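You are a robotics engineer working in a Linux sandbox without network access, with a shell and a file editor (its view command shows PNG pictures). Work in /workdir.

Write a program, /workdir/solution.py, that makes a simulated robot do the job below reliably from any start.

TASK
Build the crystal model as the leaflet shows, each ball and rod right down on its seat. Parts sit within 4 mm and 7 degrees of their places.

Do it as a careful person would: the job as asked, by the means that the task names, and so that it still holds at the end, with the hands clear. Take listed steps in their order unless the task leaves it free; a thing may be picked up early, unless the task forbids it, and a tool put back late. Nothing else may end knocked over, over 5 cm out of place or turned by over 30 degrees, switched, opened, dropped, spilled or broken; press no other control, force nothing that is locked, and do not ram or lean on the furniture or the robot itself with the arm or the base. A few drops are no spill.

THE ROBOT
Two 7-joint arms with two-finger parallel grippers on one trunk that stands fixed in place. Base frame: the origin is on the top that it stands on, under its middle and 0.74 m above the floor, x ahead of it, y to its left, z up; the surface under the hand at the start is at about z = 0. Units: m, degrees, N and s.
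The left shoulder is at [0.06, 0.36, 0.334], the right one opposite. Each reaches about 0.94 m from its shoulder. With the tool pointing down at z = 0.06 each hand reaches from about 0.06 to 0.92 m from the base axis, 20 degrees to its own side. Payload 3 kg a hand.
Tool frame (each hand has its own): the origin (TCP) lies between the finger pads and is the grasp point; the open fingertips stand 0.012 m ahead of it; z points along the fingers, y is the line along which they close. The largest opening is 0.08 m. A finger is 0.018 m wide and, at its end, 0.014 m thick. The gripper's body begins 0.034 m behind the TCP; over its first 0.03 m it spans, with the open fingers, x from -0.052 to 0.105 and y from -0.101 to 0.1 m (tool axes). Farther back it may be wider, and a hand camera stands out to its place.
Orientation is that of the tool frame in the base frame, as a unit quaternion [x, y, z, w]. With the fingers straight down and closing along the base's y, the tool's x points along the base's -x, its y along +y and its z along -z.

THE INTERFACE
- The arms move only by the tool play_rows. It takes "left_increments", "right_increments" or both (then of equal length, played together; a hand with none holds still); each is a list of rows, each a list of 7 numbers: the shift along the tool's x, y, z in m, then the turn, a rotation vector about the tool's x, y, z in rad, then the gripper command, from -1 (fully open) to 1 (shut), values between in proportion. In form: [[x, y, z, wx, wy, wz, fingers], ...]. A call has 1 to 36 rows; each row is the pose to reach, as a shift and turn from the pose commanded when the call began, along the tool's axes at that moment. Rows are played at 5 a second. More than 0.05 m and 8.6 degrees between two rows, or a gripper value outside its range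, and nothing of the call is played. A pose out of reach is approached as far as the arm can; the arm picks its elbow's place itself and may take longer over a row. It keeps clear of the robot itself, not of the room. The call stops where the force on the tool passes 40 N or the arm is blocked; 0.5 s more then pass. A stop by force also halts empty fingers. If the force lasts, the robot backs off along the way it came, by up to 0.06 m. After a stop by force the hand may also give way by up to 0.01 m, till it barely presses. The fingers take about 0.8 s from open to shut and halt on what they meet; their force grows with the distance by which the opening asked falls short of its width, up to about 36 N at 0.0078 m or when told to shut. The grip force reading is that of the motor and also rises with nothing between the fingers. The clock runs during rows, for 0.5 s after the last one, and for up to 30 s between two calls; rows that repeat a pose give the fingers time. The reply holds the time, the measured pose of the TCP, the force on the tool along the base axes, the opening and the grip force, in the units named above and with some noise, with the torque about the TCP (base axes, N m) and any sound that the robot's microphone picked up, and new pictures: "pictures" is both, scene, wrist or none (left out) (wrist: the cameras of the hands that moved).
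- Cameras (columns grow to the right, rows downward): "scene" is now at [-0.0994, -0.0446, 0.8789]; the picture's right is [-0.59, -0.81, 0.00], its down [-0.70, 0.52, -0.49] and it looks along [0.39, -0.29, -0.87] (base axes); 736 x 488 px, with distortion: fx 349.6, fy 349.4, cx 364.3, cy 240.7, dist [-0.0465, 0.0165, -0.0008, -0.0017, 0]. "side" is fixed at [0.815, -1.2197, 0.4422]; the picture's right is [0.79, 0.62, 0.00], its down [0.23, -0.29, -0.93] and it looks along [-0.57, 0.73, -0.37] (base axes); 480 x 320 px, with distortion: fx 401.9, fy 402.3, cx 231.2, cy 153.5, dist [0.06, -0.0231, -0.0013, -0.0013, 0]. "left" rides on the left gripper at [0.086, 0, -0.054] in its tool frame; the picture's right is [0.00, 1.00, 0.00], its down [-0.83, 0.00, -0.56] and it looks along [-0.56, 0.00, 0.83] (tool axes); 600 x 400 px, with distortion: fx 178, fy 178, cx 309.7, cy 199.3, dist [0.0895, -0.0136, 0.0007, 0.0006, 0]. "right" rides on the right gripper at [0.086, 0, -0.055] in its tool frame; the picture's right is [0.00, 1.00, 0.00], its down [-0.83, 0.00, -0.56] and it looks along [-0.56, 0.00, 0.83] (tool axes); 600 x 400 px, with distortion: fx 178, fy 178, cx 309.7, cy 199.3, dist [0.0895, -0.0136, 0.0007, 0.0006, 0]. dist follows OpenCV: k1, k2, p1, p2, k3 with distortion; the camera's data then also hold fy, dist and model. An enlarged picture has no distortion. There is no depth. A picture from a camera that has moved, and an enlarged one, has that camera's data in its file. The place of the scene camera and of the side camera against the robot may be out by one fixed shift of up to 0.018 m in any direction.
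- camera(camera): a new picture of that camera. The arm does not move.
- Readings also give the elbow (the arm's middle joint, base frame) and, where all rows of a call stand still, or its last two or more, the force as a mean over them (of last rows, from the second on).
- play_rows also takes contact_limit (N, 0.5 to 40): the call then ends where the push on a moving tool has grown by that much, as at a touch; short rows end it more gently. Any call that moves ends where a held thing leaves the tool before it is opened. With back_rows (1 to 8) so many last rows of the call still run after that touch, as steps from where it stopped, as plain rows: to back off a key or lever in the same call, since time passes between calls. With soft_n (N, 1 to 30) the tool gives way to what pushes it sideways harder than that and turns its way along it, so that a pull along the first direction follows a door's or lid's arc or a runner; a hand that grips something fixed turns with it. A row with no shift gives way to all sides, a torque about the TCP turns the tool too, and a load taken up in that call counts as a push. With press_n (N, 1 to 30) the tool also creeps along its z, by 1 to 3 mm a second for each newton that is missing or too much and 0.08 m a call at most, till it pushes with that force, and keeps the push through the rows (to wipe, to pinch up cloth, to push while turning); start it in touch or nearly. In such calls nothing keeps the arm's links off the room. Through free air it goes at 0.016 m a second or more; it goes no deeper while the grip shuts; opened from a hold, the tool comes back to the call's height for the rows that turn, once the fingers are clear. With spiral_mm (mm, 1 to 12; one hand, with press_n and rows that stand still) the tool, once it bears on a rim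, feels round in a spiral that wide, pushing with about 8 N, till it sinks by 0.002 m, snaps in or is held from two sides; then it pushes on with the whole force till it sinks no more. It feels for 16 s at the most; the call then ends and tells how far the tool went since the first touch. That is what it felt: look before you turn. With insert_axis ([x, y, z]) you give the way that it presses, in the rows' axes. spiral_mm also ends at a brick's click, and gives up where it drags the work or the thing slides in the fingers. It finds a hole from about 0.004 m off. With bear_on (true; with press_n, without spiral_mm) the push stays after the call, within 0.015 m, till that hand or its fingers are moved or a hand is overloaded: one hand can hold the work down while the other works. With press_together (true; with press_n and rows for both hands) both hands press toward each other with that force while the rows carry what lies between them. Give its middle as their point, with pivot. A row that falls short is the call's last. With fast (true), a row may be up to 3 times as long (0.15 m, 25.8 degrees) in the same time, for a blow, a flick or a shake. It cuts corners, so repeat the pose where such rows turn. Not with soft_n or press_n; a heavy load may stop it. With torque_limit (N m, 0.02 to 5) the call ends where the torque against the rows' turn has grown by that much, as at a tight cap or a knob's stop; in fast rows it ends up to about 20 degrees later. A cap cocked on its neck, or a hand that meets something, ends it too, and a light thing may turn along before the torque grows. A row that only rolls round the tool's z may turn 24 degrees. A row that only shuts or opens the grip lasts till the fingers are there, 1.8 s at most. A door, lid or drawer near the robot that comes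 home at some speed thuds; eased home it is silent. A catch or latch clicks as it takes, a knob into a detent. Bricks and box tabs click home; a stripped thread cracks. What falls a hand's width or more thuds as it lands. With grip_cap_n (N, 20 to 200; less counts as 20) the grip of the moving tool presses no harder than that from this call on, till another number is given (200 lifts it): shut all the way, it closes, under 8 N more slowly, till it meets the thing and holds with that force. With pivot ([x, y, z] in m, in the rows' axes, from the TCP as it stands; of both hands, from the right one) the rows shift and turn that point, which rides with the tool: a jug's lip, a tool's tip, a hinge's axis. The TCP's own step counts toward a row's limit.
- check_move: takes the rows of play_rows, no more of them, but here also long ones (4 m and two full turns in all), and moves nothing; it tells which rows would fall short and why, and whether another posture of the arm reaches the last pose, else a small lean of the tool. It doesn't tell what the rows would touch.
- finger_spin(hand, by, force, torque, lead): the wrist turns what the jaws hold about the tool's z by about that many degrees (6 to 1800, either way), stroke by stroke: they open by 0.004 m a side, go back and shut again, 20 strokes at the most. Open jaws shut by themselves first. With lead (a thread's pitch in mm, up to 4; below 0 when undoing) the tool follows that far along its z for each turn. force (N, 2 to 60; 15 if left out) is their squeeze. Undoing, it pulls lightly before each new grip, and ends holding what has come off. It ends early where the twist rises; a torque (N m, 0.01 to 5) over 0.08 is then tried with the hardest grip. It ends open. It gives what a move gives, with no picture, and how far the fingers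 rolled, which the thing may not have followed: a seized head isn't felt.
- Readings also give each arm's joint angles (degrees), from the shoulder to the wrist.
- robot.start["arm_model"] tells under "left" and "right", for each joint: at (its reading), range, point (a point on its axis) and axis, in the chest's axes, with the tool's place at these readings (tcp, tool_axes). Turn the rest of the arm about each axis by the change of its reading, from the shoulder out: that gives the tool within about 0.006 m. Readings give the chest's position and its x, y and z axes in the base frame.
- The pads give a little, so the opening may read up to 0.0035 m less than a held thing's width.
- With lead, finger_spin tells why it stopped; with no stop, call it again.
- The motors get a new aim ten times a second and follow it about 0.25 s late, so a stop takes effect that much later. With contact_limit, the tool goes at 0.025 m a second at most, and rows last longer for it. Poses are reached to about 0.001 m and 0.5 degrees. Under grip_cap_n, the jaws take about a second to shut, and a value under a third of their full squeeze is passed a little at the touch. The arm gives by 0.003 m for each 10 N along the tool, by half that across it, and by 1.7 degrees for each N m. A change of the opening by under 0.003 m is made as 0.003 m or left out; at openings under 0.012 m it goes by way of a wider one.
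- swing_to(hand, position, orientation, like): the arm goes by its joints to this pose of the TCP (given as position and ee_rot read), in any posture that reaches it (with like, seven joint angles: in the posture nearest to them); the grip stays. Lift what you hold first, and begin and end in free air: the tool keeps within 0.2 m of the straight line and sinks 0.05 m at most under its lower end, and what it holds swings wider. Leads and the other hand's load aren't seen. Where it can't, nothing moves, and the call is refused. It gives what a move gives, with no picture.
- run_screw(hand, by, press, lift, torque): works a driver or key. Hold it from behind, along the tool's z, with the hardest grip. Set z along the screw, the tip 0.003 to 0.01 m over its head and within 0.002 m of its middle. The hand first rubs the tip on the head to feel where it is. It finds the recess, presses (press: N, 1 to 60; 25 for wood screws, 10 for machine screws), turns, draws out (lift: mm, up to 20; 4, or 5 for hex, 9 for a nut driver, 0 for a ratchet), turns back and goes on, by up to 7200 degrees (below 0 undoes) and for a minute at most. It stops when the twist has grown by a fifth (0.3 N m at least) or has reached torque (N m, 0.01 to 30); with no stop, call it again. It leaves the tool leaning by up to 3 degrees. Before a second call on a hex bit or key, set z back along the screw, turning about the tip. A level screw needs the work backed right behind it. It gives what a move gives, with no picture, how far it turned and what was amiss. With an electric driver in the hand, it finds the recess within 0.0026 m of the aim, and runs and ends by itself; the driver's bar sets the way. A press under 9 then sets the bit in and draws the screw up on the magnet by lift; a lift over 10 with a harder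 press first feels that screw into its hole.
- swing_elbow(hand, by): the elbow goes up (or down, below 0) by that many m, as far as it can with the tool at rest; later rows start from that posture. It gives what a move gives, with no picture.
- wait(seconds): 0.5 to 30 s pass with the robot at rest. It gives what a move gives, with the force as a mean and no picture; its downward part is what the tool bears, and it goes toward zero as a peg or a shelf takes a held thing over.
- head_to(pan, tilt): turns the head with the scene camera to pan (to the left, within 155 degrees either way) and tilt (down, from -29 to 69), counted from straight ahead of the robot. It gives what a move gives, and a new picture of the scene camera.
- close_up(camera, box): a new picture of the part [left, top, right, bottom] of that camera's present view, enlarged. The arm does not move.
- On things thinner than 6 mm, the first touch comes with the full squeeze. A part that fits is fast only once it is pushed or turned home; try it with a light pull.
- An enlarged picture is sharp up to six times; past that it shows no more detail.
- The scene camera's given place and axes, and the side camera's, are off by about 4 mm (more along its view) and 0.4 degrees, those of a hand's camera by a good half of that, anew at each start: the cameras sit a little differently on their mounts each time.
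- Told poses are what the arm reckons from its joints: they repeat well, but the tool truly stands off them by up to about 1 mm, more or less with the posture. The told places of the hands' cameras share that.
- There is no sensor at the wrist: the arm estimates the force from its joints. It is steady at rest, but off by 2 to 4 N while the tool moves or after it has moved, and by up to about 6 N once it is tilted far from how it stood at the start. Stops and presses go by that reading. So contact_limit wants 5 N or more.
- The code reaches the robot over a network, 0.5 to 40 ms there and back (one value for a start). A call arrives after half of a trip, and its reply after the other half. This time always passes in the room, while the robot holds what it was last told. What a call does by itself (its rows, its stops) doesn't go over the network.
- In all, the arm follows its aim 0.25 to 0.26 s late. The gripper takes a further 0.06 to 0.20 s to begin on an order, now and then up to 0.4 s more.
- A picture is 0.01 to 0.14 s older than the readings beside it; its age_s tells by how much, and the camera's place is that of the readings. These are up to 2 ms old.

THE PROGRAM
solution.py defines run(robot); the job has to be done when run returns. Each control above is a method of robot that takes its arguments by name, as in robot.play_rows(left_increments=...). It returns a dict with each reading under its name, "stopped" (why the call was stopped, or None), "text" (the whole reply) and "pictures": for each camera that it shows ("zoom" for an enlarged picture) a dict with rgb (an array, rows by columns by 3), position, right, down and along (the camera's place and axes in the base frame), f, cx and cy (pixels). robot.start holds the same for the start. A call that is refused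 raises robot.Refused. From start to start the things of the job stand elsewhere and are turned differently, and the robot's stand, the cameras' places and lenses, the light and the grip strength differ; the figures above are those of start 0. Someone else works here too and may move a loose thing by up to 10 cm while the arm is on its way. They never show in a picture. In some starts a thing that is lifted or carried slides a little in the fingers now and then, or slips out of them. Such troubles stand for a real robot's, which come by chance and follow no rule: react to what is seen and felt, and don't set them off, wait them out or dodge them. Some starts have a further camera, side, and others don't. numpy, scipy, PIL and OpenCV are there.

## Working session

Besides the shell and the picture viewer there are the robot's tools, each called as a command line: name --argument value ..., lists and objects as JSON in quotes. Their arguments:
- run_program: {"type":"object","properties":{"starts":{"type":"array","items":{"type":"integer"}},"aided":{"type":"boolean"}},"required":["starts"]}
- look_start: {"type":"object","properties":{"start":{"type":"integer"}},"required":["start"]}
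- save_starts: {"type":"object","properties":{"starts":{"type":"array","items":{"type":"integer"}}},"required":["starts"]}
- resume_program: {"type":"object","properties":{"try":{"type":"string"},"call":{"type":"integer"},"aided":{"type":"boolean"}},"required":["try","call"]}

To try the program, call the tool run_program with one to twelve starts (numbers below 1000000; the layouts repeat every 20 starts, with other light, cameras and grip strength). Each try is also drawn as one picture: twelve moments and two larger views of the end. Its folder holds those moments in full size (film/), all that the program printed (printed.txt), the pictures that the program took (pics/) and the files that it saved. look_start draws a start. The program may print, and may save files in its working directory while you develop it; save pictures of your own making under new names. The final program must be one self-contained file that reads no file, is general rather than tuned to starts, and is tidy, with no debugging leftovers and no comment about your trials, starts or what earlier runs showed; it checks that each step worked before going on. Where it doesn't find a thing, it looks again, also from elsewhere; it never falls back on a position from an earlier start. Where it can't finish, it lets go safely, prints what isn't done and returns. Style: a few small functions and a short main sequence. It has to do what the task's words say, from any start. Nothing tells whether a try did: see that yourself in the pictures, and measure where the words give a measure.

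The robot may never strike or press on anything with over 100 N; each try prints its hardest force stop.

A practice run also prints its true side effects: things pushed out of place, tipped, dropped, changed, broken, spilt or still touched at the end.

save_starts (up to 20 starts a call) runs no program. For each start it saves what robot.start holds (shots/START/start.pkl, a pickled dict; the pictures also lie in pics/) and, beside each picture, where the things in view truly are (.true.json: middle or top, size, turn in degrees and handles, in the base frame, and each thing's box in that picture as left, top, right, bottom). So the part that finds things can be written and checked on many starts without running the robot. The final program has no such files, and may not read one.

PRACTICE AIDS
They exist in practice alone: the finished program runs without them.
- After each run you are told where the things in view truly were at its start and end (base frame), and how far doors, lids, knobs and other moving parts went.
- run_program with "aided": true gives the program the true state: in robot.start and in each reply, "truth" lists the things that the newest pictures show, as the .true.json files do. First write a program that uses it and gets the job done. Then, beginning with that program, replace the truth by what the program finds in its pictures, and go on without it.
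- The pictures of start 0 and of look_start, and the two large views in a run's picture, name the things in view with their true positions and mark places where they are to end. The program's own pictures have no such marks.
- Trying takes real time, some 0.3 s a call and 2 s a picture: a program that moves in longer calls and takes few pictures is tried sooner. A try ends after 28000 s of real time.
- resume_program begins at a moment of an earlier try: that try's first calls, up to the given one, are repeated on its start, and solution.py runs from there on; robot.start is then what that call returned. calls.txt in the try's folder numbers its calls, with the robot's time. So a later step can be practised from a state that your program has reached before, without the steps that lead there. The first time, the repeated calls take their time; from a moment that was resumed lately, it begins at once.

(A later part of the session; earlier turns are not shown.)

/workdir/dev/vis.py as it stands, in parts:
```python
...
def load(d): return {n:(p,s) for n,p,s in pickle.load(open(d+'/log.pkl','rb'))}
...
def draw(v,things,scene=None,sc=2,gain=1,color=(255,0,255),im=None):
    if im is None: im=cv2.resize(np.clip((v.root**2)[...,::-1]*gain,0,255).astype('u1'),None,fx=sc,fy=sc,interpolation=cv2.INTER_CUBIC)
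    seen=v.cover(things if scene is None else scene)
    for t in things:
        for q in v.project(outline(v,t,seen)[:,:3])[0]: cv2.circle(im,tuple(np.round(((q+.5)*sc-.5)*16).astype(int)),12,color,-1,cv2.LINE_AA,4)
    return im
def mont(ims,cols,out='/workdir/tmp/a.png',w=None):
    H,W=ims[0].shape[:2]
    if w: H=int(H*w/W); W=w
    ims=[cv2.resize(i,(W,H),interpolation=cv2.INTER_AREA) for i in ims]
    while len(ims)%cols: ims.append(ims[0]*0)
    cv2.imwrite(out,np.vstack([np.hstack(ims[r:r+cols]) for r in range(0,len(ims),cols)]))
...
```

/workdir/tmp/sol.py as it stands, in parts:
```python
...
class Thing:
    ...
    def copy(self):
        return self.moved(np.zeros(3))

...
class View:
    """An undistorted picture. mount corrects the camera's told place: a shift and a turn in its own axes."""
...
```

run_program --starts '[5,13]' --aided true

```text
start 5: the program crashed; ended at 257 s after 225 calls; force stops 0; side effects: cell side0 is still touched; picture: runs/013_start5/film.png
truly, at the start (base frame, m): crystal model base middle [0.306, -0.491, 0.018], turned 90.0 degrees; green ball middle [0.457, -0.879, 0.025], turned 91.0 degrees; green ball middle [0.456, -0.825, 0.025], turned 91.0 degrees; green ball middle [0.453, -0.717, 0.025], turned 91.0 degrees; green ball middle [0.452, -0.663, 0.025], turned 91.0 degrees; green ball middle [0.402, -0.88, 0.025], turned 91.0 degrees; green ball middle [0.4, -0.772, 0.025], turned 91.0 degrees; green ball middle [0.398, -0.718, 0.025], turned 91.0 degrees; green ball middle [0.397, -0.664, 0.025], turned 91.0 degrees; red ball middle [0.455, -0.771, 0.025], turned 91.0 degrees; red ball middle [0.401, -0.826, 0.025], turned 91.0 degrees; square frame middle [0.282, -0.775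, 0.021], turned 91.0 degrees; stemmed red ball middle [0.385, -0.32, 0.073], turned 90.0 degrees; corner rod middle [0.265, -0.32, 0.075], turned 90.0 degrees; stemmed red ball middle [0.385, -0.26, 0.073], turned 90.0 degrees; corner rod middle [0.265, -0.26, 0.075], turned 90.0 degrees
truly, at the end (base frame, m): crystal model base middle [0.306, -0.491, 0.018], turned 91.0 degrees; green ball middle [0.457, -0.879, 0.025], turned 91.0 degrees; green ball middle [0.456, -0.825, 0.025], turned 91.0 degrees; green ball middle [0.453, -0.717, 0.025], turned 91.0 degrees; green ball middle [0.452, -0.663, 0.025], turned 91.0 degrees; green ball middle [0.375, -0.42, 0.041], turned 136.0 degrees; green ball middle [0.235, -0.422, 0.041], turned 105.0 degrees; green ball middle [0.236, -0.562, 0.041], turned 106.0 degrees; green ball middle [0.376, -0.56, 0.041], turned 106.0 degrees; red ball middle [0.455, -0.771, 0.025], turned 91.0 degrees; red ball middle [0.305, -0.491, 0.041], turned 76.0 degrees; square frame middle [0.282, -0.775, 0.021], turned 91.0 degrees; stemmed red ball middle [0.384, -0.816, 0.349], turned -51.0 degrees; corner rod middle [0.265, -0.32, 0.075], turned 90.0 degrees; stemmed red ball middle [0.385, -0.26, 0.073], turned 90.0 degrees; corner rod middle [0.265, -0.26, 0.075], turned 90.0 degrees
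the stemmed ball did not go onto its seat
Traceback (most recent call last):
  File "solution.py", line 1066, in run
    put(bench, seat)
    ~~~^^^^^^^^^^^^^
  File "solution.py", line 1121, in g
    try: r=f(*a,**k)
           ~^^^^^^^^
  File "solution.py", line 1030, in put
    raise Trouble(f'the {seat.kind} did not go onto its seat')
<run_path>.Trouble: the stemmed ball did not go onto its seat

During handling of the above exception, another exception occurred:

Traceback (most recent call last):
  File "solution.py", line 1137, in run
    try: _run0(_Robot(robot))
         ~~~~~^^^^^^^^^^^^^^^
  File "solution.py", line 1071, in run
    survey(bench)
    ~~~~~~^^^^^^^
  File "solution.py", line 912, in survey
    views = overview(bench)
  File "solution.py", line 839, in overview
    bench.travel((np.array([x, y, 0.45]) - R @ arm.eye.p, R))
    ~~~~~~~~~~~~^^^^^^^^^^^^^^^^^^^^^^^^^^^^^^^^^^^^^^^^^^^^^
  File "solution.py", line 830, in travel
    self.arm.move(self.route(self.arm.pose, goal), 0.03 if self.arm.load else 0.045)
    ~~~~~~~~~~~~~^^^^^^^^^^^^^^^^^^^^^^^^^^^^^^^^^^^^^^^^^^^^^^^^^^^^^^^^^^^^^^^^^^^
  File "solution.py", line 638, in move
    raise Trouble(f'a move was stopped: {stopped}')
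<run_path>.Trouble: a move was stopped: out of reach

start 13: the program ran to its end; ended at 594 s after 532 calls; force stops 0; side effects: none; picture: runs/013_start13/film.png
truly, at the start (base frame, m): crystal model base middle [0.347, -0.499, 0.018], turned 76.0 degrees; green ball middle [0.41, -0.885, 0.025], turned 88.0 degrees; green ball middle [0.411, -0.831, 0.025], turned 88.0 degrees; green ball middle [0.414, -0.723, 0.025], turned 88.0 degrees; green ball middle [0.416, -0.669, 0.025], turned 88.0 degrees; green ball middle [0.355, -0.884, 0.025], turned 88.0 degrees; green ball middle [0.358, -0.776, 0.025], turned 88.0 degrees; green ball middle [0.359, -0.722, 0.025], turned 88.0 degrees; green ball middle [0.361, -0.668, 0.025], turned 88.0 degrees; red ball middle [0.413, -0.777, 0.025], turned 88.0 degrees; red ball middle [0.356, -0.83, 0.025], turned 88.0 degrees; square frame middle [0.24, -0.772, 0.021], turned 88.0 degrees; stemmed red ball middle [0.406, -0.318, 0.073], turned 93.0 degrees; corner rod middle [0.286, -0.324, 0.075], turned 93.0 degrees; stemmed red ball middle [0.403, -0.258, 0.073], turned 93.0 degrees; corner rod middle [0.283, -0.264, 0.075], turned 93.0 degrees
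truly, at the end (base frame, m): crystal model base middle [0.347, -0.499, 0.018], turned 76.0 degrees; green ball middle [0.431, -0.448, 0.18], turned 134.0 degrees; green ball middle [0.295, -0.415, 0.18], turned 164.0 degrees; green ball middle [0.262, -0.551, 0.18], turned 88.0 degrees; green ball middle [0.398, -0.584, 0.18], turned 74.0 degrees; green ball middle [0.398, -0.584, 0.041], turned 119.0 degrees; green ball middle [0.295, -0.414, 0.041], turned 104.0 degrees; green ball middle [0.262, -0.55, 0.041], turned 105.0 degrees; green ball middle [0.431, -0.448, 0.041], turned 119.0 degrees; red ball middle [0.347, -0.499, 0.181], turned 119.0 degrees; red ball middle [0.347, -0.499, 0.041], turned 119.0 degrees; square frame middle [0.346, -0.499, 0.16], turned 166.0 degrees; stemmed red ball middle [0.329, -0.567, 0.069], turned 62.0 degrees; corner rod middle [0.398, -0.584, 0.107], turned 48.0 degrees; stemmed red ball middle [0.363, -0.431, 0.069], turned 63.0 degrees; corner rod middle [0.431, -0.448, 0.107], turned 62.0 degrees
the stemmed ball does not sit on its seat
```

```bash
cd /workdir; grep -v "  play" runs/013_start5/log.txt | cut -c1-220 | head -120
```

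```text
[  26   33.7]   check right hand would fall short: row 18, 19, 20, 21, 22, 23 (row 18: joint 2, 4 at its end (1 is at the shoulder); short by 0.004 m and 79.0 degrees; another posture of the arm reaches the last pose)
[  26   33.7] #0 calibrate base share 0.90 d (1.2 1.2 -0.4) rot [ 0.  0. -0.] tilt 0.0 true-est (-0.7 -0.7 0.7) tilt 0
[  26   33.7] #1 calibrate base share 0.89 d (0.0 0.0 -0.0) rot [0. 0. 0.] tilt 0.0 true-est (-0.7 -0.7 0.7) tilt 0
[  26   33.7] #2 STOCK cpu 10.5 mount (0.4 -0.0 0.2 -2.6 1.2 1.2) {'green ball': 8, 'red ball': 2, 'stemmed ball': 4, 'centre rod': 1, 'corner rod': 4, 'frame': 1} built 0 []
[  30   52.4] #3 spot_part green ball share 0.91 d (-0.4 0.3 1.7) rot [0. 0. 0.] tilt 0.0 true-est (-0.0 -0.5 -0.8) tilt 0
[  34   58.2] TOOK green ball cpu 1.8 posture [  0.54 -50.39   5.68   0.     0.45  -0.  ] load (0.2 -0.0 8.6)
[  37   64.4] #4 spot_load green ball share 0.98 d (-1.0 0.5 0.2) rot [ 0.  -0.   0.2] tilt 0.2 true-est (-1.0 -0.8 -0.1) tilt 0
[  39   64.4] #5 spot_model base share 0.75 d (-1.1 0.1 0.8) rot [0. 0. 0.] tilt 0.0 true-est (0.4 -0.8 0.0) tilt 0
[  41   66.4] #6 spot_load green ball share 0.99 d (-0.1 0.2 0.2) rot [ 0.2  0.  -0. ] tilt 0.3 true-est (-0.5 -0.0 0.1) tilt 0
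[  43   66.4] #7 spot_model base share 0.71 d (-0.9 -0.1 1.4) rot [ 0.  0. -0.] tilt 0.0 true-est (1.3 -0.6 -1.3) tilt 0
[  46   70.6]   short -1.0
[  49   73.9] #8 put green ball share 0.92 d (1.2 -0.2 -2.6) rot [ 0.8 -2.6  0.7] tilt 2.7 true-est (-0.4 -1.0 1.7) tilt 0
[  49   73.9] PUT green ball 1 cpu 0.4 posture [  0.19 -19.72 -10.     0.01   0.45  -0.  ]
[  53   80.3] #9 spot_part green ball share 0.93 d (-0.5 0.3 1.1) rot [0. 0. 0.] tilt 0.0 true-est (-0.8 -0.6 -0.3) tilt 0
[  57   86.7] TOOK green ball cpu 1.8 posture [  0.49 -46.54   1.54   0.     0.17  -0.  ] load (0.2 0.0 7.5)
[  60   89.6] #10 spot_load green ball share 0.93 d (-0.8 0.6 0.4) rot [-0.1  0.2 -0. ] tilt 0.4 true-est (-0.7 -0.4 -0.5) tilt 0
[  62   89.6] #11 spot_model base share 0.77 d (0.8 0.3 -1.7) rot [0.  0.  0.2] tilt 0.0 true-est (0.5 -0.9 0.3) tilt 0
[  64   91.2] #12 spot_load green ball share 0.90 d (-0.0 0.2 0.2) rot [ 0.1  0.1 -0.9] tilt 0.0 true-est (-0.2 -0.1 -0.5) tilt 0
[  66   91.2] #13 spot_model base share 0.78 d (0.1 -0.0 -0.2) rot [0.  0.  0.1] tilt 0.0 true-est (0.4 -0.9 0.5) tilt 0
[  68   94.3]   short 0.7
[  71   97.2] #14 put green ball share 1.00 d (0.8 -0.4 -0.5) rot [-0.1  0.1 -0.3] tilt 0.2 true-est (-1.2 -0.7 1.5) tilt 0
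[  71   97.2] PUT green ball 2 cpu 0.4 posture [  0.27 -48.76  18.99   0.     0.17  -0.  ]
[  75  102.3] #15 spot_part red ball share 0.97 d (-0.7 -0.1 0.2) rot [0. 0. 0.] tilt 0.0 true-est (0.5 0.1 0.6) tilt 0
[  79  108.3] TOOK red ball cpu 0.8 posture [  0.58 -53.8   98.79   0.01   0.18  -0.  ] load (-0.3 -0.0 8.1)
[  82  113.0] #16 spot_load red ball share 1.00 d (-0.1 0.5 -0.3) rot [-0.2  1.   0.6] tilt 0.7 true-est (0.4 0.0 0.3) tilt 0
[  84  113.0] #17 spot_model base share 0.74 d (-0.5 -0.8 0.3) rot [ 0.   0.  -0.1] tilt 0.0 true-est (0.9 -0.2 0.2) tilt 0
[  86  114.6] #18 spot_load red ball share 0.98 d (-0.3 -0.3 0.1) rot [ 0.1 -0.1  1.2] tilt 0.4 true-est (-0.8 -0.6 -0.2) tilt 1
[  88  114.6] #19 spot_model base share 0.70 d (0.2 -0.1 0.0) rot [0. 0. 0.] tilt 0.0 true-est (0.7 -0.1 0.2) tilt 0
[  90  117.8]   short 0.2
[  93  121.1] #20 put red ball share 1.00 d (1.2 0.5 -1.7) rot [-0.8  1.3  0.3] tilt 1.5 true-est (-0.5 -0.6 2.3) tilt 0
[  93  121.1] PUT red ball 3 cpu 0.5 posture [  0.28 -28.16  58.29   0.01   0.16  -0.  ]
[  97  129.7] #21 spot_part green ball share 0.99 d (-0.2 -0.2 0.2) rot [0. 0. 0.] tilt 0.0 true-est (-0.2 -0.1 0.1) tilt 0
[ 101  135.5] TOOK green ball cpu 1.9 posture [  0.62 -56.61  56.84   0.01  -0.     0.  ] load (0.1 0.0 3.1)
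[ 104  141.5] #22 spot_load green ball share 0.88 d (0.8 0.3 -0.0) rot [0.2 1.6 0.4] tilt 1.5 true-est (0.9 0.1 -0.7) tilt 0
[ 106  141.5] #23 spot_model base share 0.75 d (-0.9 -0.6 0.1) rot [0. 0. 0.] tilt 0.0 true-est (1.6 0.5 0.0) tilt 0
[ 108  143.2] #24 spot_load green ball share 0.83 d (-0.2 -0.1 -0.4) rot [ 0.2 -1.7  2.1] tilt 1.2 true-est (0.1 -0.2 -0.5) tilt 1
[ 110  143.2] #25 spot_model base share 0.69 d (0.4 0.2 -0.2) rot [0. 0. 0.] tilt 0.0 true-est (1.2 0.3 0.3) tilt 0
[ 112  146.4]   short 0.9
[ 115  149.5] #26 put green ball share 0.98 d (0.3 0.5 0.5) rot [-0.4  0.3 -0.5] tilt 0.5 true-est (0.7 0.1 0.3) tilt 0
[ 115  149.5] PUT green ball 4 cpu 0.5 posture [  0.32 -10.8   56.18   0.02   0.    -0.  ]
[ 119  155.1] #27 spot_part green ball share 0.95 d (-0.8 -0.1 1.0) rot [0. 0. 0.] tilt 0.0 true-est (-0.1 -0.1 -0.4) tilt 0
[ 123  161.3] TOOK green ball cpu 1.7 posture [  0.45 -42.03  42.38   0.    -0.     0.  ] load (-0.1 -0.0 2.9)
[ 126  163.3] #28 spot_load green ball share 0.93 d (0.1 0.5 0.2) rot [-0.3  1.7  1.4] tilt 1.8 true-est (-0.0 -0.6 -0.8) tilt 0
[ 128  163.3] #29 spot_model base share 0.71 d (0.3 0.8 0.1) rot [ 0.   0.  -0.1] tilt 0.0 true-est (0.9 -0.4 0.2) tilt 0
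[ 130  164.9] #30 spot_load green ball share 0.90 d (0.1 -0.4 -0.3) rot [ 0.4 -0.1 -0.6] tilt 0.4 true-est (0.6 -0.0 -0.4) tilt 2
[ 132  164.9] #31 spot_model base share 0.58 d (-0.3 -0.2 0.2) rot [0. 0. 0.] tilt 0.0 true-est (1.2 -0.3 -0.0) tilt 0
[ 134  168.1]   short 0.9
[ 137  171.4] #32 put green ball share 1.00 d (1.1 0.4 -0.1) rot [ 0.1 -0.2  0.3] tilt 0.2 true-est (-0.7 -0.4 0.5) tilt 0
[ 137  171.4] PUT green ball 5 cpu 0.4 posture [  0.37 -32.4   47.69   0.01  -0.03   0.  ]
[ 142  177.1] #33 spot_part centre rod share 0.87 d (-0.6 -0.5 1.3) rot [0. 0. 0.] tilt 0.0 
[ 146  183.4] TOOK centre rod cpu 0.4 posture [ 0.3  26.1   3.79  0.    0.18 -0.  ] load (-7.2 0.0 43.0)
[ 150  188.0] #34 spot_load centre rod share 0.99 d (-0.4 0.8 0.6) rot [-0.  -0.  -0.1] tilt 0.2 
[ 152  188.0] #35 spot_model base share 0.69 d (1.1 0.3 -0.4) rot [0.  0.  0.1] tilt 0.0 true-est (0.0 -0.6 0.4) tilt 0
[ 155  190.3] #36 spot_load centre rod share 0.99 d (0.3 -0.2 -0.3) rot [ 0.   0.  -0.1] tilt 0.1 
[ 157  190.3] #37 spot_model base share 0.69 d (-0.2 0.4 0.1) rot [ 0.  0. -0.] tilt 0.0 true-est (0.3 -1.0 0.3) tilt 0
[ 159  193.8]   short 0.9
[ 163  197.4] #38 put centre rod share 0.97 d (0.4 -0.1 0.3) rot [ 0.2  0.2 -0.4] tilt 0.3 
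[ 163  197.4] PUT centre rod 6 cpu 0.6 posture [  0.28 -27.99  -2.04  -0.     0.18  -0.  ]
[ 168  205.8] #39 spot_part stemmed ball share 0.91 d (-0.7 -1.6 -1.7) rot [0. 0. 0.] tilt 0.0 true-est (0.2 -0.0 0.0) tilt 0
[ 172  211.9] TOOK stemmed ball cpu 0.9 posture [  0.33   6.75 113.1   -0.    -0.77  -0.  ] load (0.0 0.0 3.0)
[ 176  216.4] #40 spot_load stemmed ball share 0.90 d (-0.7 0.1 -0.5) rot [0.8 1.5 1. ] tilt 1.5 true-est (-0.2 0.8 -1.5) tilt 0
[ 178  216.4] #41 spot_model base share 0.74 d (-1.0 -1.0 -0.3) rot [ 0.   0.  -0.7] tilt 0.0 true-est (1.3 0.0 0.6) tilt 0
[ 181  219.7] #42 spot_load stemmed ball share 0.89 d (0.1 0.0 -0.1) rot [-1.  -0.2 -1.1] tilt 0.3 true-est (0.1 0.3 -0.7) tilt 2
[ 183  219.7] #43 spot_model base share 0.72 d (1.0 -0.6 0.1) rot [0.  0.  0.5] tilt 0.0 true-est (0.3 0.6 0.4) tilt 0
[ 185  222.2]   short 12.7
[ 188  223.6] #44 spot_load stemmed ball share 0.89 d (-0.0 0.1 0.2) rot [-0.8 -0.1 -0.8] tilt 0.2 true-est (0.4 0.6 -1.1) tilt 2
[ 190  223.6] #45 spot_model base share 0.73 d (-0.0 0.1 -0.0) rot [0.  0.  0.2] tilt 0.0 true-est (0.3 0.5 0.4) tilt 0
[ 193  225.0] #46 spot_load stemmed ball share 0.90 d (0.1 0.0 -0.2) rot [-0.3  0.  -0.5] tilt 0.1 true-est (0.1 0.6 -0.8) tilt 1
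[ 195  225.0] #47 spot_model base share 0.75 d (0.0 -0.0 0.0) rot [ 0.   0.  -0.2] tilt 0.0 true-est (0.3 0.5 0.4) tilt 0
[ 197  227.6]   short 13.0
[ 200  229.0] #48 spot_load stemmed ball share 0.91 d (-0.3 -0.0 -0.2) rot [ 0.1 -0.   0.1] tilt 0.2 true-est (0.7 1.1 -0.9) tilt 1
[ 202  229.0] #49 spot_model base share 0.73 d (-0.0 0.1 0.5) rot [0.  0.  0.2] tilt 0.0 true-est (0.3 0.4 -0.1) tilt 0
[ 205  230.5] #50 spot_load stemmed ball share 0.91 d (0.4 0.1 0.4) rot [-2.  -0.1 -2. ] tilt 0.3 true-est (0.3 1.0 -1.2) tilt 1
[ 207  230.5] #51 spot_model base share 0.71 d (-0.1 -0.3 -0.5) rot [ 0.   0.  -0.1] tilt 0.0 true-est (0.4 0.7 0.4) tilt 0
[ 209  233.2]   short 12.5
[ 210  234.5] TROUBLE in put : the stemmed ball did not go onto its seat
[ 225  256.8] Traceback (most recent call last):
  File "solution.py", line 1066, in run
    put(bench, seat)
    ~~~^^^^^^^^^^^^^
  File "solution.py", line 1121, in g
    try: r=f(*a,**k)
           ~^^^^^^^^
  File "solution.py", line 1030, in put
    raise Trouble(f'the {seat.kind} did not go onto its seat')
<run_path>.Trouble: the stemmed ball did not go onto its seat

During handling of the above exception, another exception occurred:

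Traceback (most recent call last):
  File "solution.py", line 1137, in run
    try: _run0(_Robot(robot))
         ~~~~~^^^^^^^^^^^^^^^
  File "solution.py", line 1071, in run
    survey(bench)
    ~~~~~~^^^^^^^
  File "solution.py", line 912, in survey
    views = overview(bench)
  File "solution.py", line 839, in overview
    bench.travel((np.array([x, y, 0.45]) - R @ arm.eye.p, R))
    ~~~~~~~~~~~~^^^^^^^^^^^^^^^^^^^^^^^^^^^^^^^^^^^^^^^^^^^^^
  File "solution.py", line 830, in travel
    self.arm.move(self.route(self.arm.pose, goal), 0.03 if self.arm.load else 0.045)
    ~~~~~~~~~~~~~^^^^^^^^^^^^^^^^^^^^^^^^^^^^^^^^^^^^^^^^^^^^^^^^^^^^^^^^^^^^^^^^^^^
  File "solution.py", line 638, in move
    raise Trouble(f'a move was stopped: {stopped}')
<run_path>.Trouble: a move was stopped: out of reach
```

View /workdir/runs/013_start13/film.png

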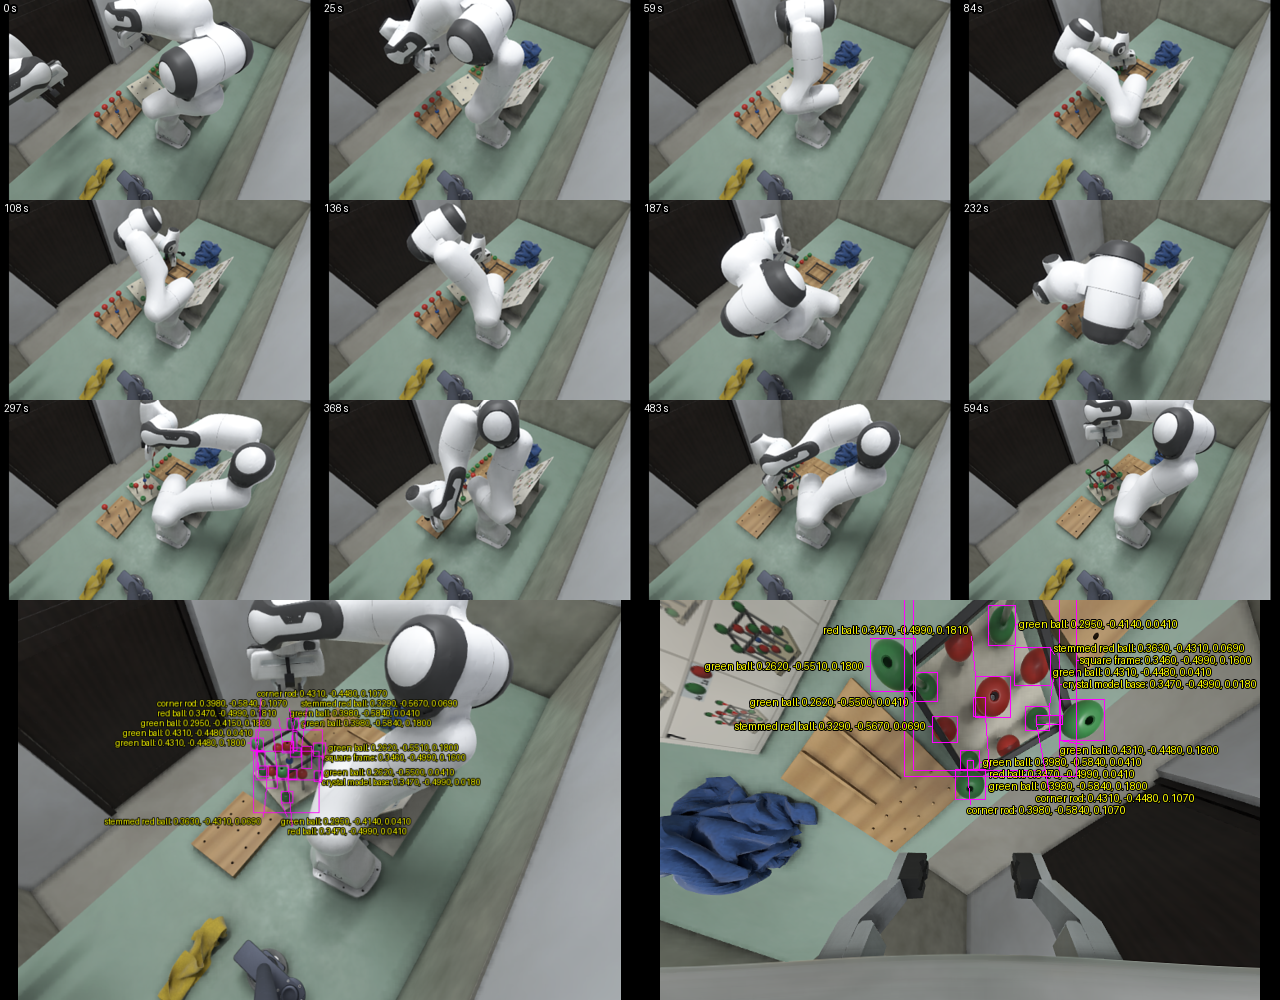

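```bash
cd /workdir; cat > dev/ov.py <<'EOF'
# usage: ov.py RUN COLS WIDTH idx... [-g gain] : overlay of fits (after) on their views
import sys; sys.path.insert(0,'/workdir/dev')
from vis import *
def recs(run): return pickle.load(open(f'/workdir/runs/{run}/rec.pkl','rb'))
def views_of(run,r):
    out=[]
    for meta,fingers,mount in r['views']:
        f=glob.glob(f"/workdir/runs/{run}/pics/{meta['call']:03d}_zoom.*g")
        f=[x for x in f if not x.endswith('json')][0]
        rgb=cv2.imread(f)[...,::-1].copy()
        v=View(dict(meta,rgb=rgb),mount,fingers); v.rgb=rgb; out.append(v)
    return out
def scene_of(r,after=True):
    scene=[Thing(*x) for x in r['scene']]
    things=[scene[t] if isinstance(t,int) else Thing(*t) for t in r['things']]
    if after:
        for t,a in zip(things,r['after']): t.p,t.R=a[1],a[2]
    return things,scene
if __name__=='__main__':
    a=sys.argv[1:]; gain=1; raw='-r' in a
    if raw: a.remove('-r')
    if '-g' in a: i=a.index('-g'); gain=float(a[i+1]); del a[i:i+2]
    run,cols,w=a[0],int(a[1]),int(a[2]); R=recs(run); ims=[]
    for s in a[3:]:
        i,_,sel=s.partition(':'); r=R[int(i)]; things,scene=scene_of(r); V=views_of(run,r)
        if sel: V=[V[int(k)] for k in sel.split(',')]
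        for v in V:
            im=draw(v,[] if raw else (things or [t for t in scene if t.kind!='leaflet']),scene,gain=gain)
            cv2.putText(im,f"#{i} {r['who']}",(8,30),0,1,(0,255,255),2); ims.append(im)
    mont(ims,cols,w=w)
EOF
ls runs/013_start5/pics | head -5; ls runs/013_start5/pics | wc -l; python3 dev/ov.py 013_start5 2 800 42 43; grep -n "play" runs/013_start5/log.txt | sed -n '78,100p' | cut -c1-250
```

```text
000_left.json
000_left.png
000_right.json
000_right.png
000_scene.json
206
133:[ 158  191.9]   play 3  (305.8 -491.3 171.0) F [-1.1, -0.8, 1.9] gap 0.0101  ["right joints allow a turn about the tool's z of: [170.0, -250.0]"]
134:[ 159  193.8]   play 7 {'contact_limit': 12} (306.1 -491.3 154.9) F [-2.8, 0.5, 10.6] gap 0.0101  ["right joints allow a turn about the tool's z of: [160.0, -210.0]"]
136:[ 160  195.6]   play 2  (306.2 -491.3 154.9) F [-1.6, -0.5, 0.0] gap 0.0241  ["right joints allow a turn about the tool's z of: [160.0, -210.0]"]
137:[ 161  197.4]   play 6  (305.2 -490.3 212.1) F [-0.4, 0.8, 0.4] gap 0.0241  ["right joints allow a turn about the tool's z of: [170.0, -260.0]"]
140:[ 165  204.7]   play 29  (387.0 -320.5 226.5) F [-1.3, -0.1, 1.6] gap 0.0479  ["right joints allow a turn about the tool's z of: [270.0, -60.0]"]
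141:[ 166  205.8]   play 3  (386.1 -320.0 169.1) F [-3.7, -1.4, 1.9] gap 0.0479  ["right joints allow a turn about the tool's z of: [270.0, -50.0]"]
143:[ 169  207.1]   play 3  (385.8 -322.3 141.3) F [-2.0, -0.2, 3.4] gap 0.0479  ["right joints allow a turn about the tool's z of: [270.0, -50.0]"]
144:[ 170  208.8]   play 6 {'contact_limit': 10} (386.1 -321.6 116.4) F [-3.3, 0.2, 1.6] gap 0.0479  ["right joints allow a turn about the tool's z of: [270.0, -50.0]"]
145:[ 171  210.2]   play 2  (386.1 -321.6 116.4) F [-3.2, 0.3, 1.6] gap 0.0339  ["right joints allow a turn about the tool's z of: [270.0, -50.0]"]
146:[ 172  211.9]   play 6  (386.0 -321.4 156.3) F [-3.2, 0.7, -0.7] gap 0.0339  ["right joints allow a turn about the tool's z of: [270.0, -50.0]"]
148:[ 174  216.4]   play 19  (236.5 -493.0 284.0) F [0.4, 1.2, -1.0] gap 0.0339  ["right joints allow a turn about the tool's z of: [340.0, -120.0]"]
151:[ 179  219.7]   play 12  (234.8 -493.6 135.2) F [-3.3, -0.7, 2.8] gap 0.0339  ["right joints allow a turn about the tool's z of: [280.0, -40.0]"]
154:[ 184  221.2]   play 3  (235.9 -494.5 126.9) F [-1.9, -0.1, 1.0] gap 0.0339  ["right joints allow a turn about the tool's z of: [280.0, -40.0]"]
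155:[ 185  222.2]   play 6 {'contact_limit': 12} (236.3 -494.3 124.1) F [-2.4, -1.1, 1.8] gap 0.0339 stopped in row 3 (right hand): the force on the tool changed by as much as was asked; the commanded pose now lies on the row's line, as far along as 
157:[ 186  223.6]   play 4  (234.7 -494.0 143.8) F [-2.6, -0.1, 0.6] gap 0.0339  ["right joints allow a turn about the tool's z of: [280.0, -40.0]"]
160:[ 191  225.0]   play 3  (236.1 -494.6 135.4) F [-2.2, 0.0, -0.6] gap 0.0339  ["right joints allow a turn about the tool's z of: [280.0, -40.0]"]
163:[ 196  226.5]   play 3  (236.6 -494.0 125.7) F [-2.1, 0.6, 2.1] gap 0.0339  ["right joints allow a turn about the tool's z of: [280.0, -40.0]"]
164:[ 197  227.6]   play 6 {'contact_limit': 12} (235.3 -494.2 124.4) F [-3.1, 0.7, 0.8] gap 0.0339 stopped in row 3 (right hand): the force on the tool changed by as much as was asked; the commanded pose now lies on the row's line, as far along as t
166:[ 198  229.0]   play 4  (235.7 -494.3 143.1) F [-2.5, 0.7, 1.9] gap 0.0339  ["right joints allow a turn about the tool's z of: [280.0, -40.0]"]
169:[ 203  230.5]   play 3  (236.2 -494.2 136.0) F [-2.3, -1.3, 0.1] gap 0.0339  ["right joints allow a turn about the tool's z of: [280.0, -40.0]"]
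172:[ 208  232.0]   play 3  (236.1 -494.1 126.7) F [-2.1, -0.3, 2.6] gap 0.0339  ["right joints allow a turn about the tool's z of: [280.0, -40.0]"]
173:[ 209  233.2]   play 6 {'contact_limit': 12} (235.8 -495.3 124.1) F [-2.4, 0.2, 2.2] gap 0.0339 stopped in row 3 (right hand): the force on the tool changed by as much as was asked; the commanded pose now lies on the row's line, as far along as t
175:[ 210  234.5]   play 4  (235.4 -494.0 143.4) F [-3.0, -0.3, -0.4] gap 0.0339  ["right joints allow a turn about the tool's z of: [280.0, -40.0]"]
```

View /workdir/tmp/a.png

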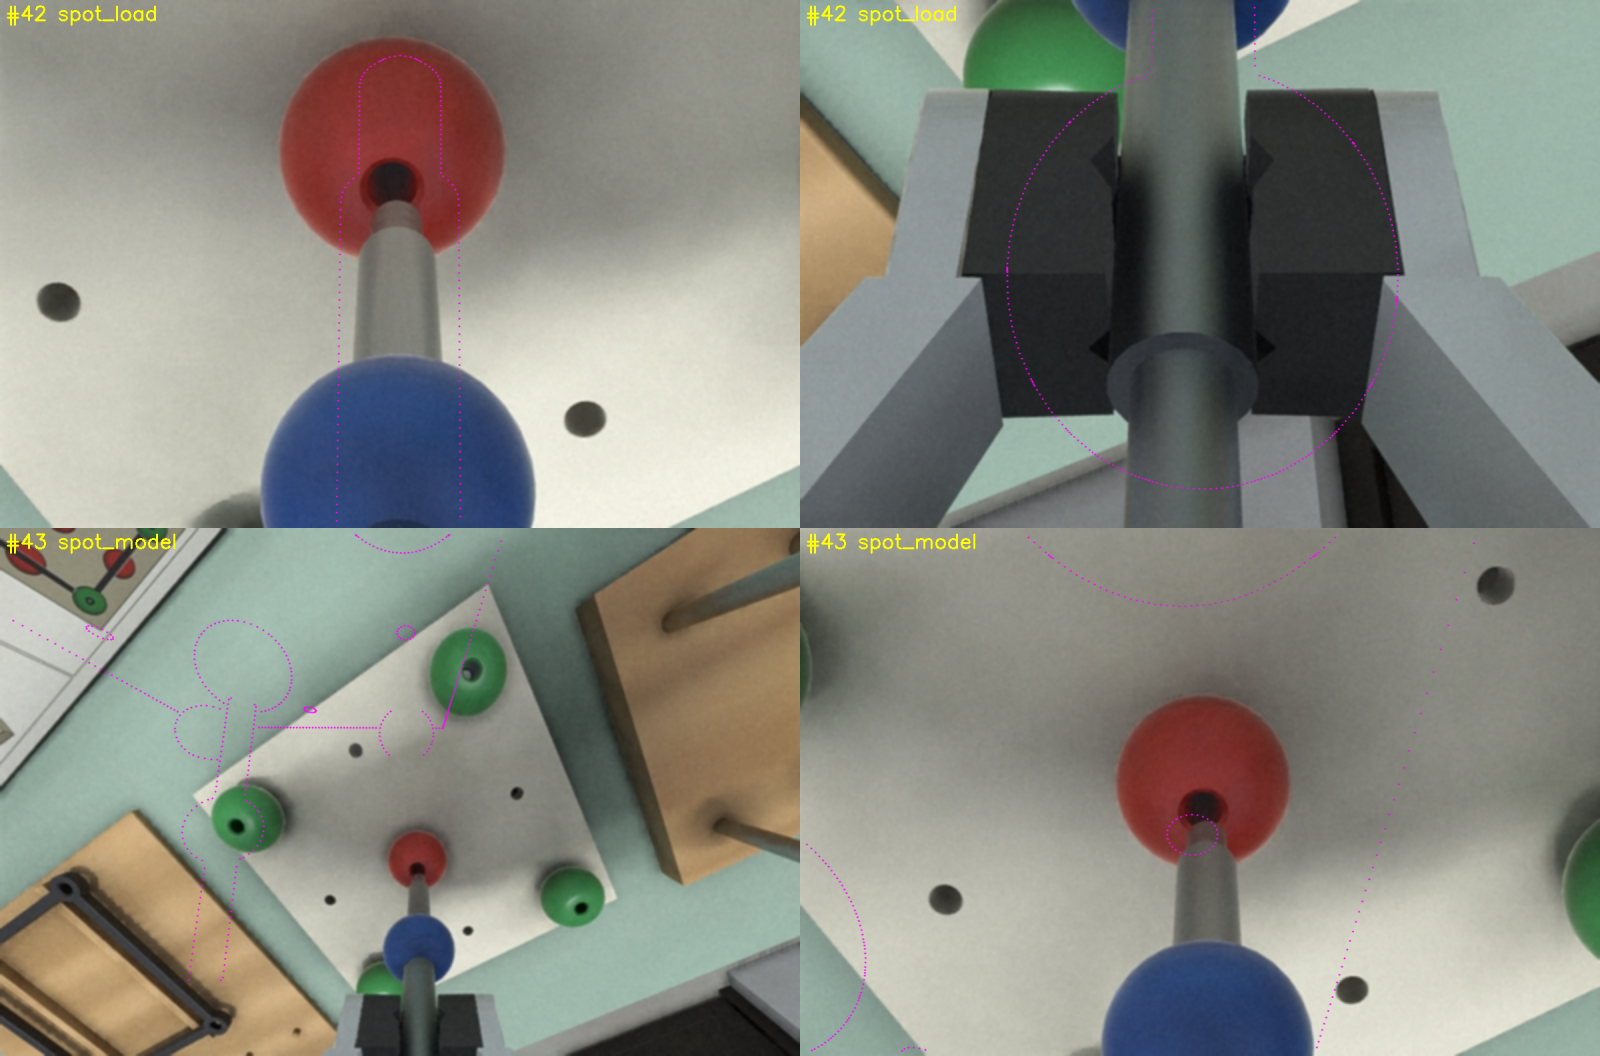

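```bash
cd /workdir; sed -n '1,45p' runs/013_start5/calls.txt | cut -c1-120; ls runs/013_start5/pics | sed -n '1,60p' | tr '\n' ' '; cat runs/013_start5/pics/004_zoom.json | head -c 900
```

```text
1 3.3 s play_rows
2 7.2 s play_rows
3 7.2 s close_up
4 7.3 s close_up
5 9.9 s play_rows
6 9.9 s close_up
7 10.0 s close_up
8 12.5 s play_rows
9 12.5 s close_up
10 12.6 s close_up
11 15.2 s play_rows
12 15.2 s close_up
13 15.2 s close_up
14 18.0 s play_rows
15 18.1 s close_up
16 18.1 s close_up
17 19.9 s check_move
18 23.4 s play_rows
19 23.5 s close_up
20 23.6 s check_move
21 28.9 s play_rows
22 28.9 s close_up
23 29.0 s check_move
24 33.7 s play_rows
25 33.8 s close_up
26 33.8 s check_move
27 47.1 s check_move
28 50.5 s play_rows
29 52.4 s play_rows
30 52.5 s close_up
31 53.6 s play_rows
32 55.5 s play_rows
33 56.7 s play_rows
34 58.2 s play_rows
35 58.3 s check_move
36 64.4 s play_rows
37 64.5 s close_up
38 64.5 s close_up
39 64.6 s close_up
40 66.4 s play_rows
41 66.5 s close_up
42 66.6 s close_up
43 66.6 s close_up
44 67.8 s play_rows
45 69.0 s play_rows
000_left.json 000_left.png 000_right.json 000_right.png 000_scene.json 000_scene.png 000_side.json 000_side.png 004_zoom.json 004_zoom.png 005_zoom.json 005_zoom.png 007_zoom.json 007_zoom.png 008_zoom.json 008_zoom.png 011_zoom.json 011_zoom.png 012_zoom.json 012_zoom.png 014_zoom.json 014_zoom.png 015_zoom.json 015_zoom.png 018_zoom.json 018_zoom.png 019_zoom.json 019_zoom.png 023_zoom.json 023_zoom.png 027_zoom.json 027_zoom.png 030_zoom.json 030_zoom.png 037_zoom.json 037_zoom.png 046_zoom.json 046_zoom.png 047_zoom.json 047_zoom.png 048_zoom.json 048_zoom.png 050_zoom.json 050_zoom.png 051_zoom.json 051_zoom.png 052_zoom.json 052_zoom.png 059_zoom.json 059_zoom.png 064_zoom.json 064_zoom.png 073_zoom.json 073_zoom.png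 074_zoom.json 074_zoom.png 075_zoom.json 075_zoom.png 077_zoom.json 077_zoom.png {"position": [0.31, -0.9495, 0.4502], "right": [0.0001, 1.0, 0.0044], "down": [0.9651, -0.0013, 0.262], "along": [0.262, 0.0043, -0.9651], "f": 428.1, "cx": 321.2, "cy": 448.8, "age_s": 0.034}
```

```bash
cd /workdir; python3 - <<'EOF'
s=open('dev/ov.py').read()
s=s.replace('''        f=glob.glob(f"/workdir/runs/{run}/pics/{meta['call']:03d}_zoom.*g")
        f=[x for x in f if not x.endswith('json')][0]
''','''        f=zooms(run)[meta['k']] if 'k' in meta else zooms(run)[[int(l.split()[0]) for l in open(f'/workdir/runs/{run}/calls.txt') if 'close_up' in l].index(meta['call'])]
''')
s=s.replace("def views_of","import os\ndef zooms(run): return sorted(glob.glob(f'/workdir/runs/{run}/pics/*_zoom.png'),key=lambda f:int(os.path.basename(f).split('_')[0]))\ndef views_of")
open('dev/ov.py','w').write(s)
EOF
python3 dev/ov.py 013_start5 2 800 46 47
```

```text
(no output)
```

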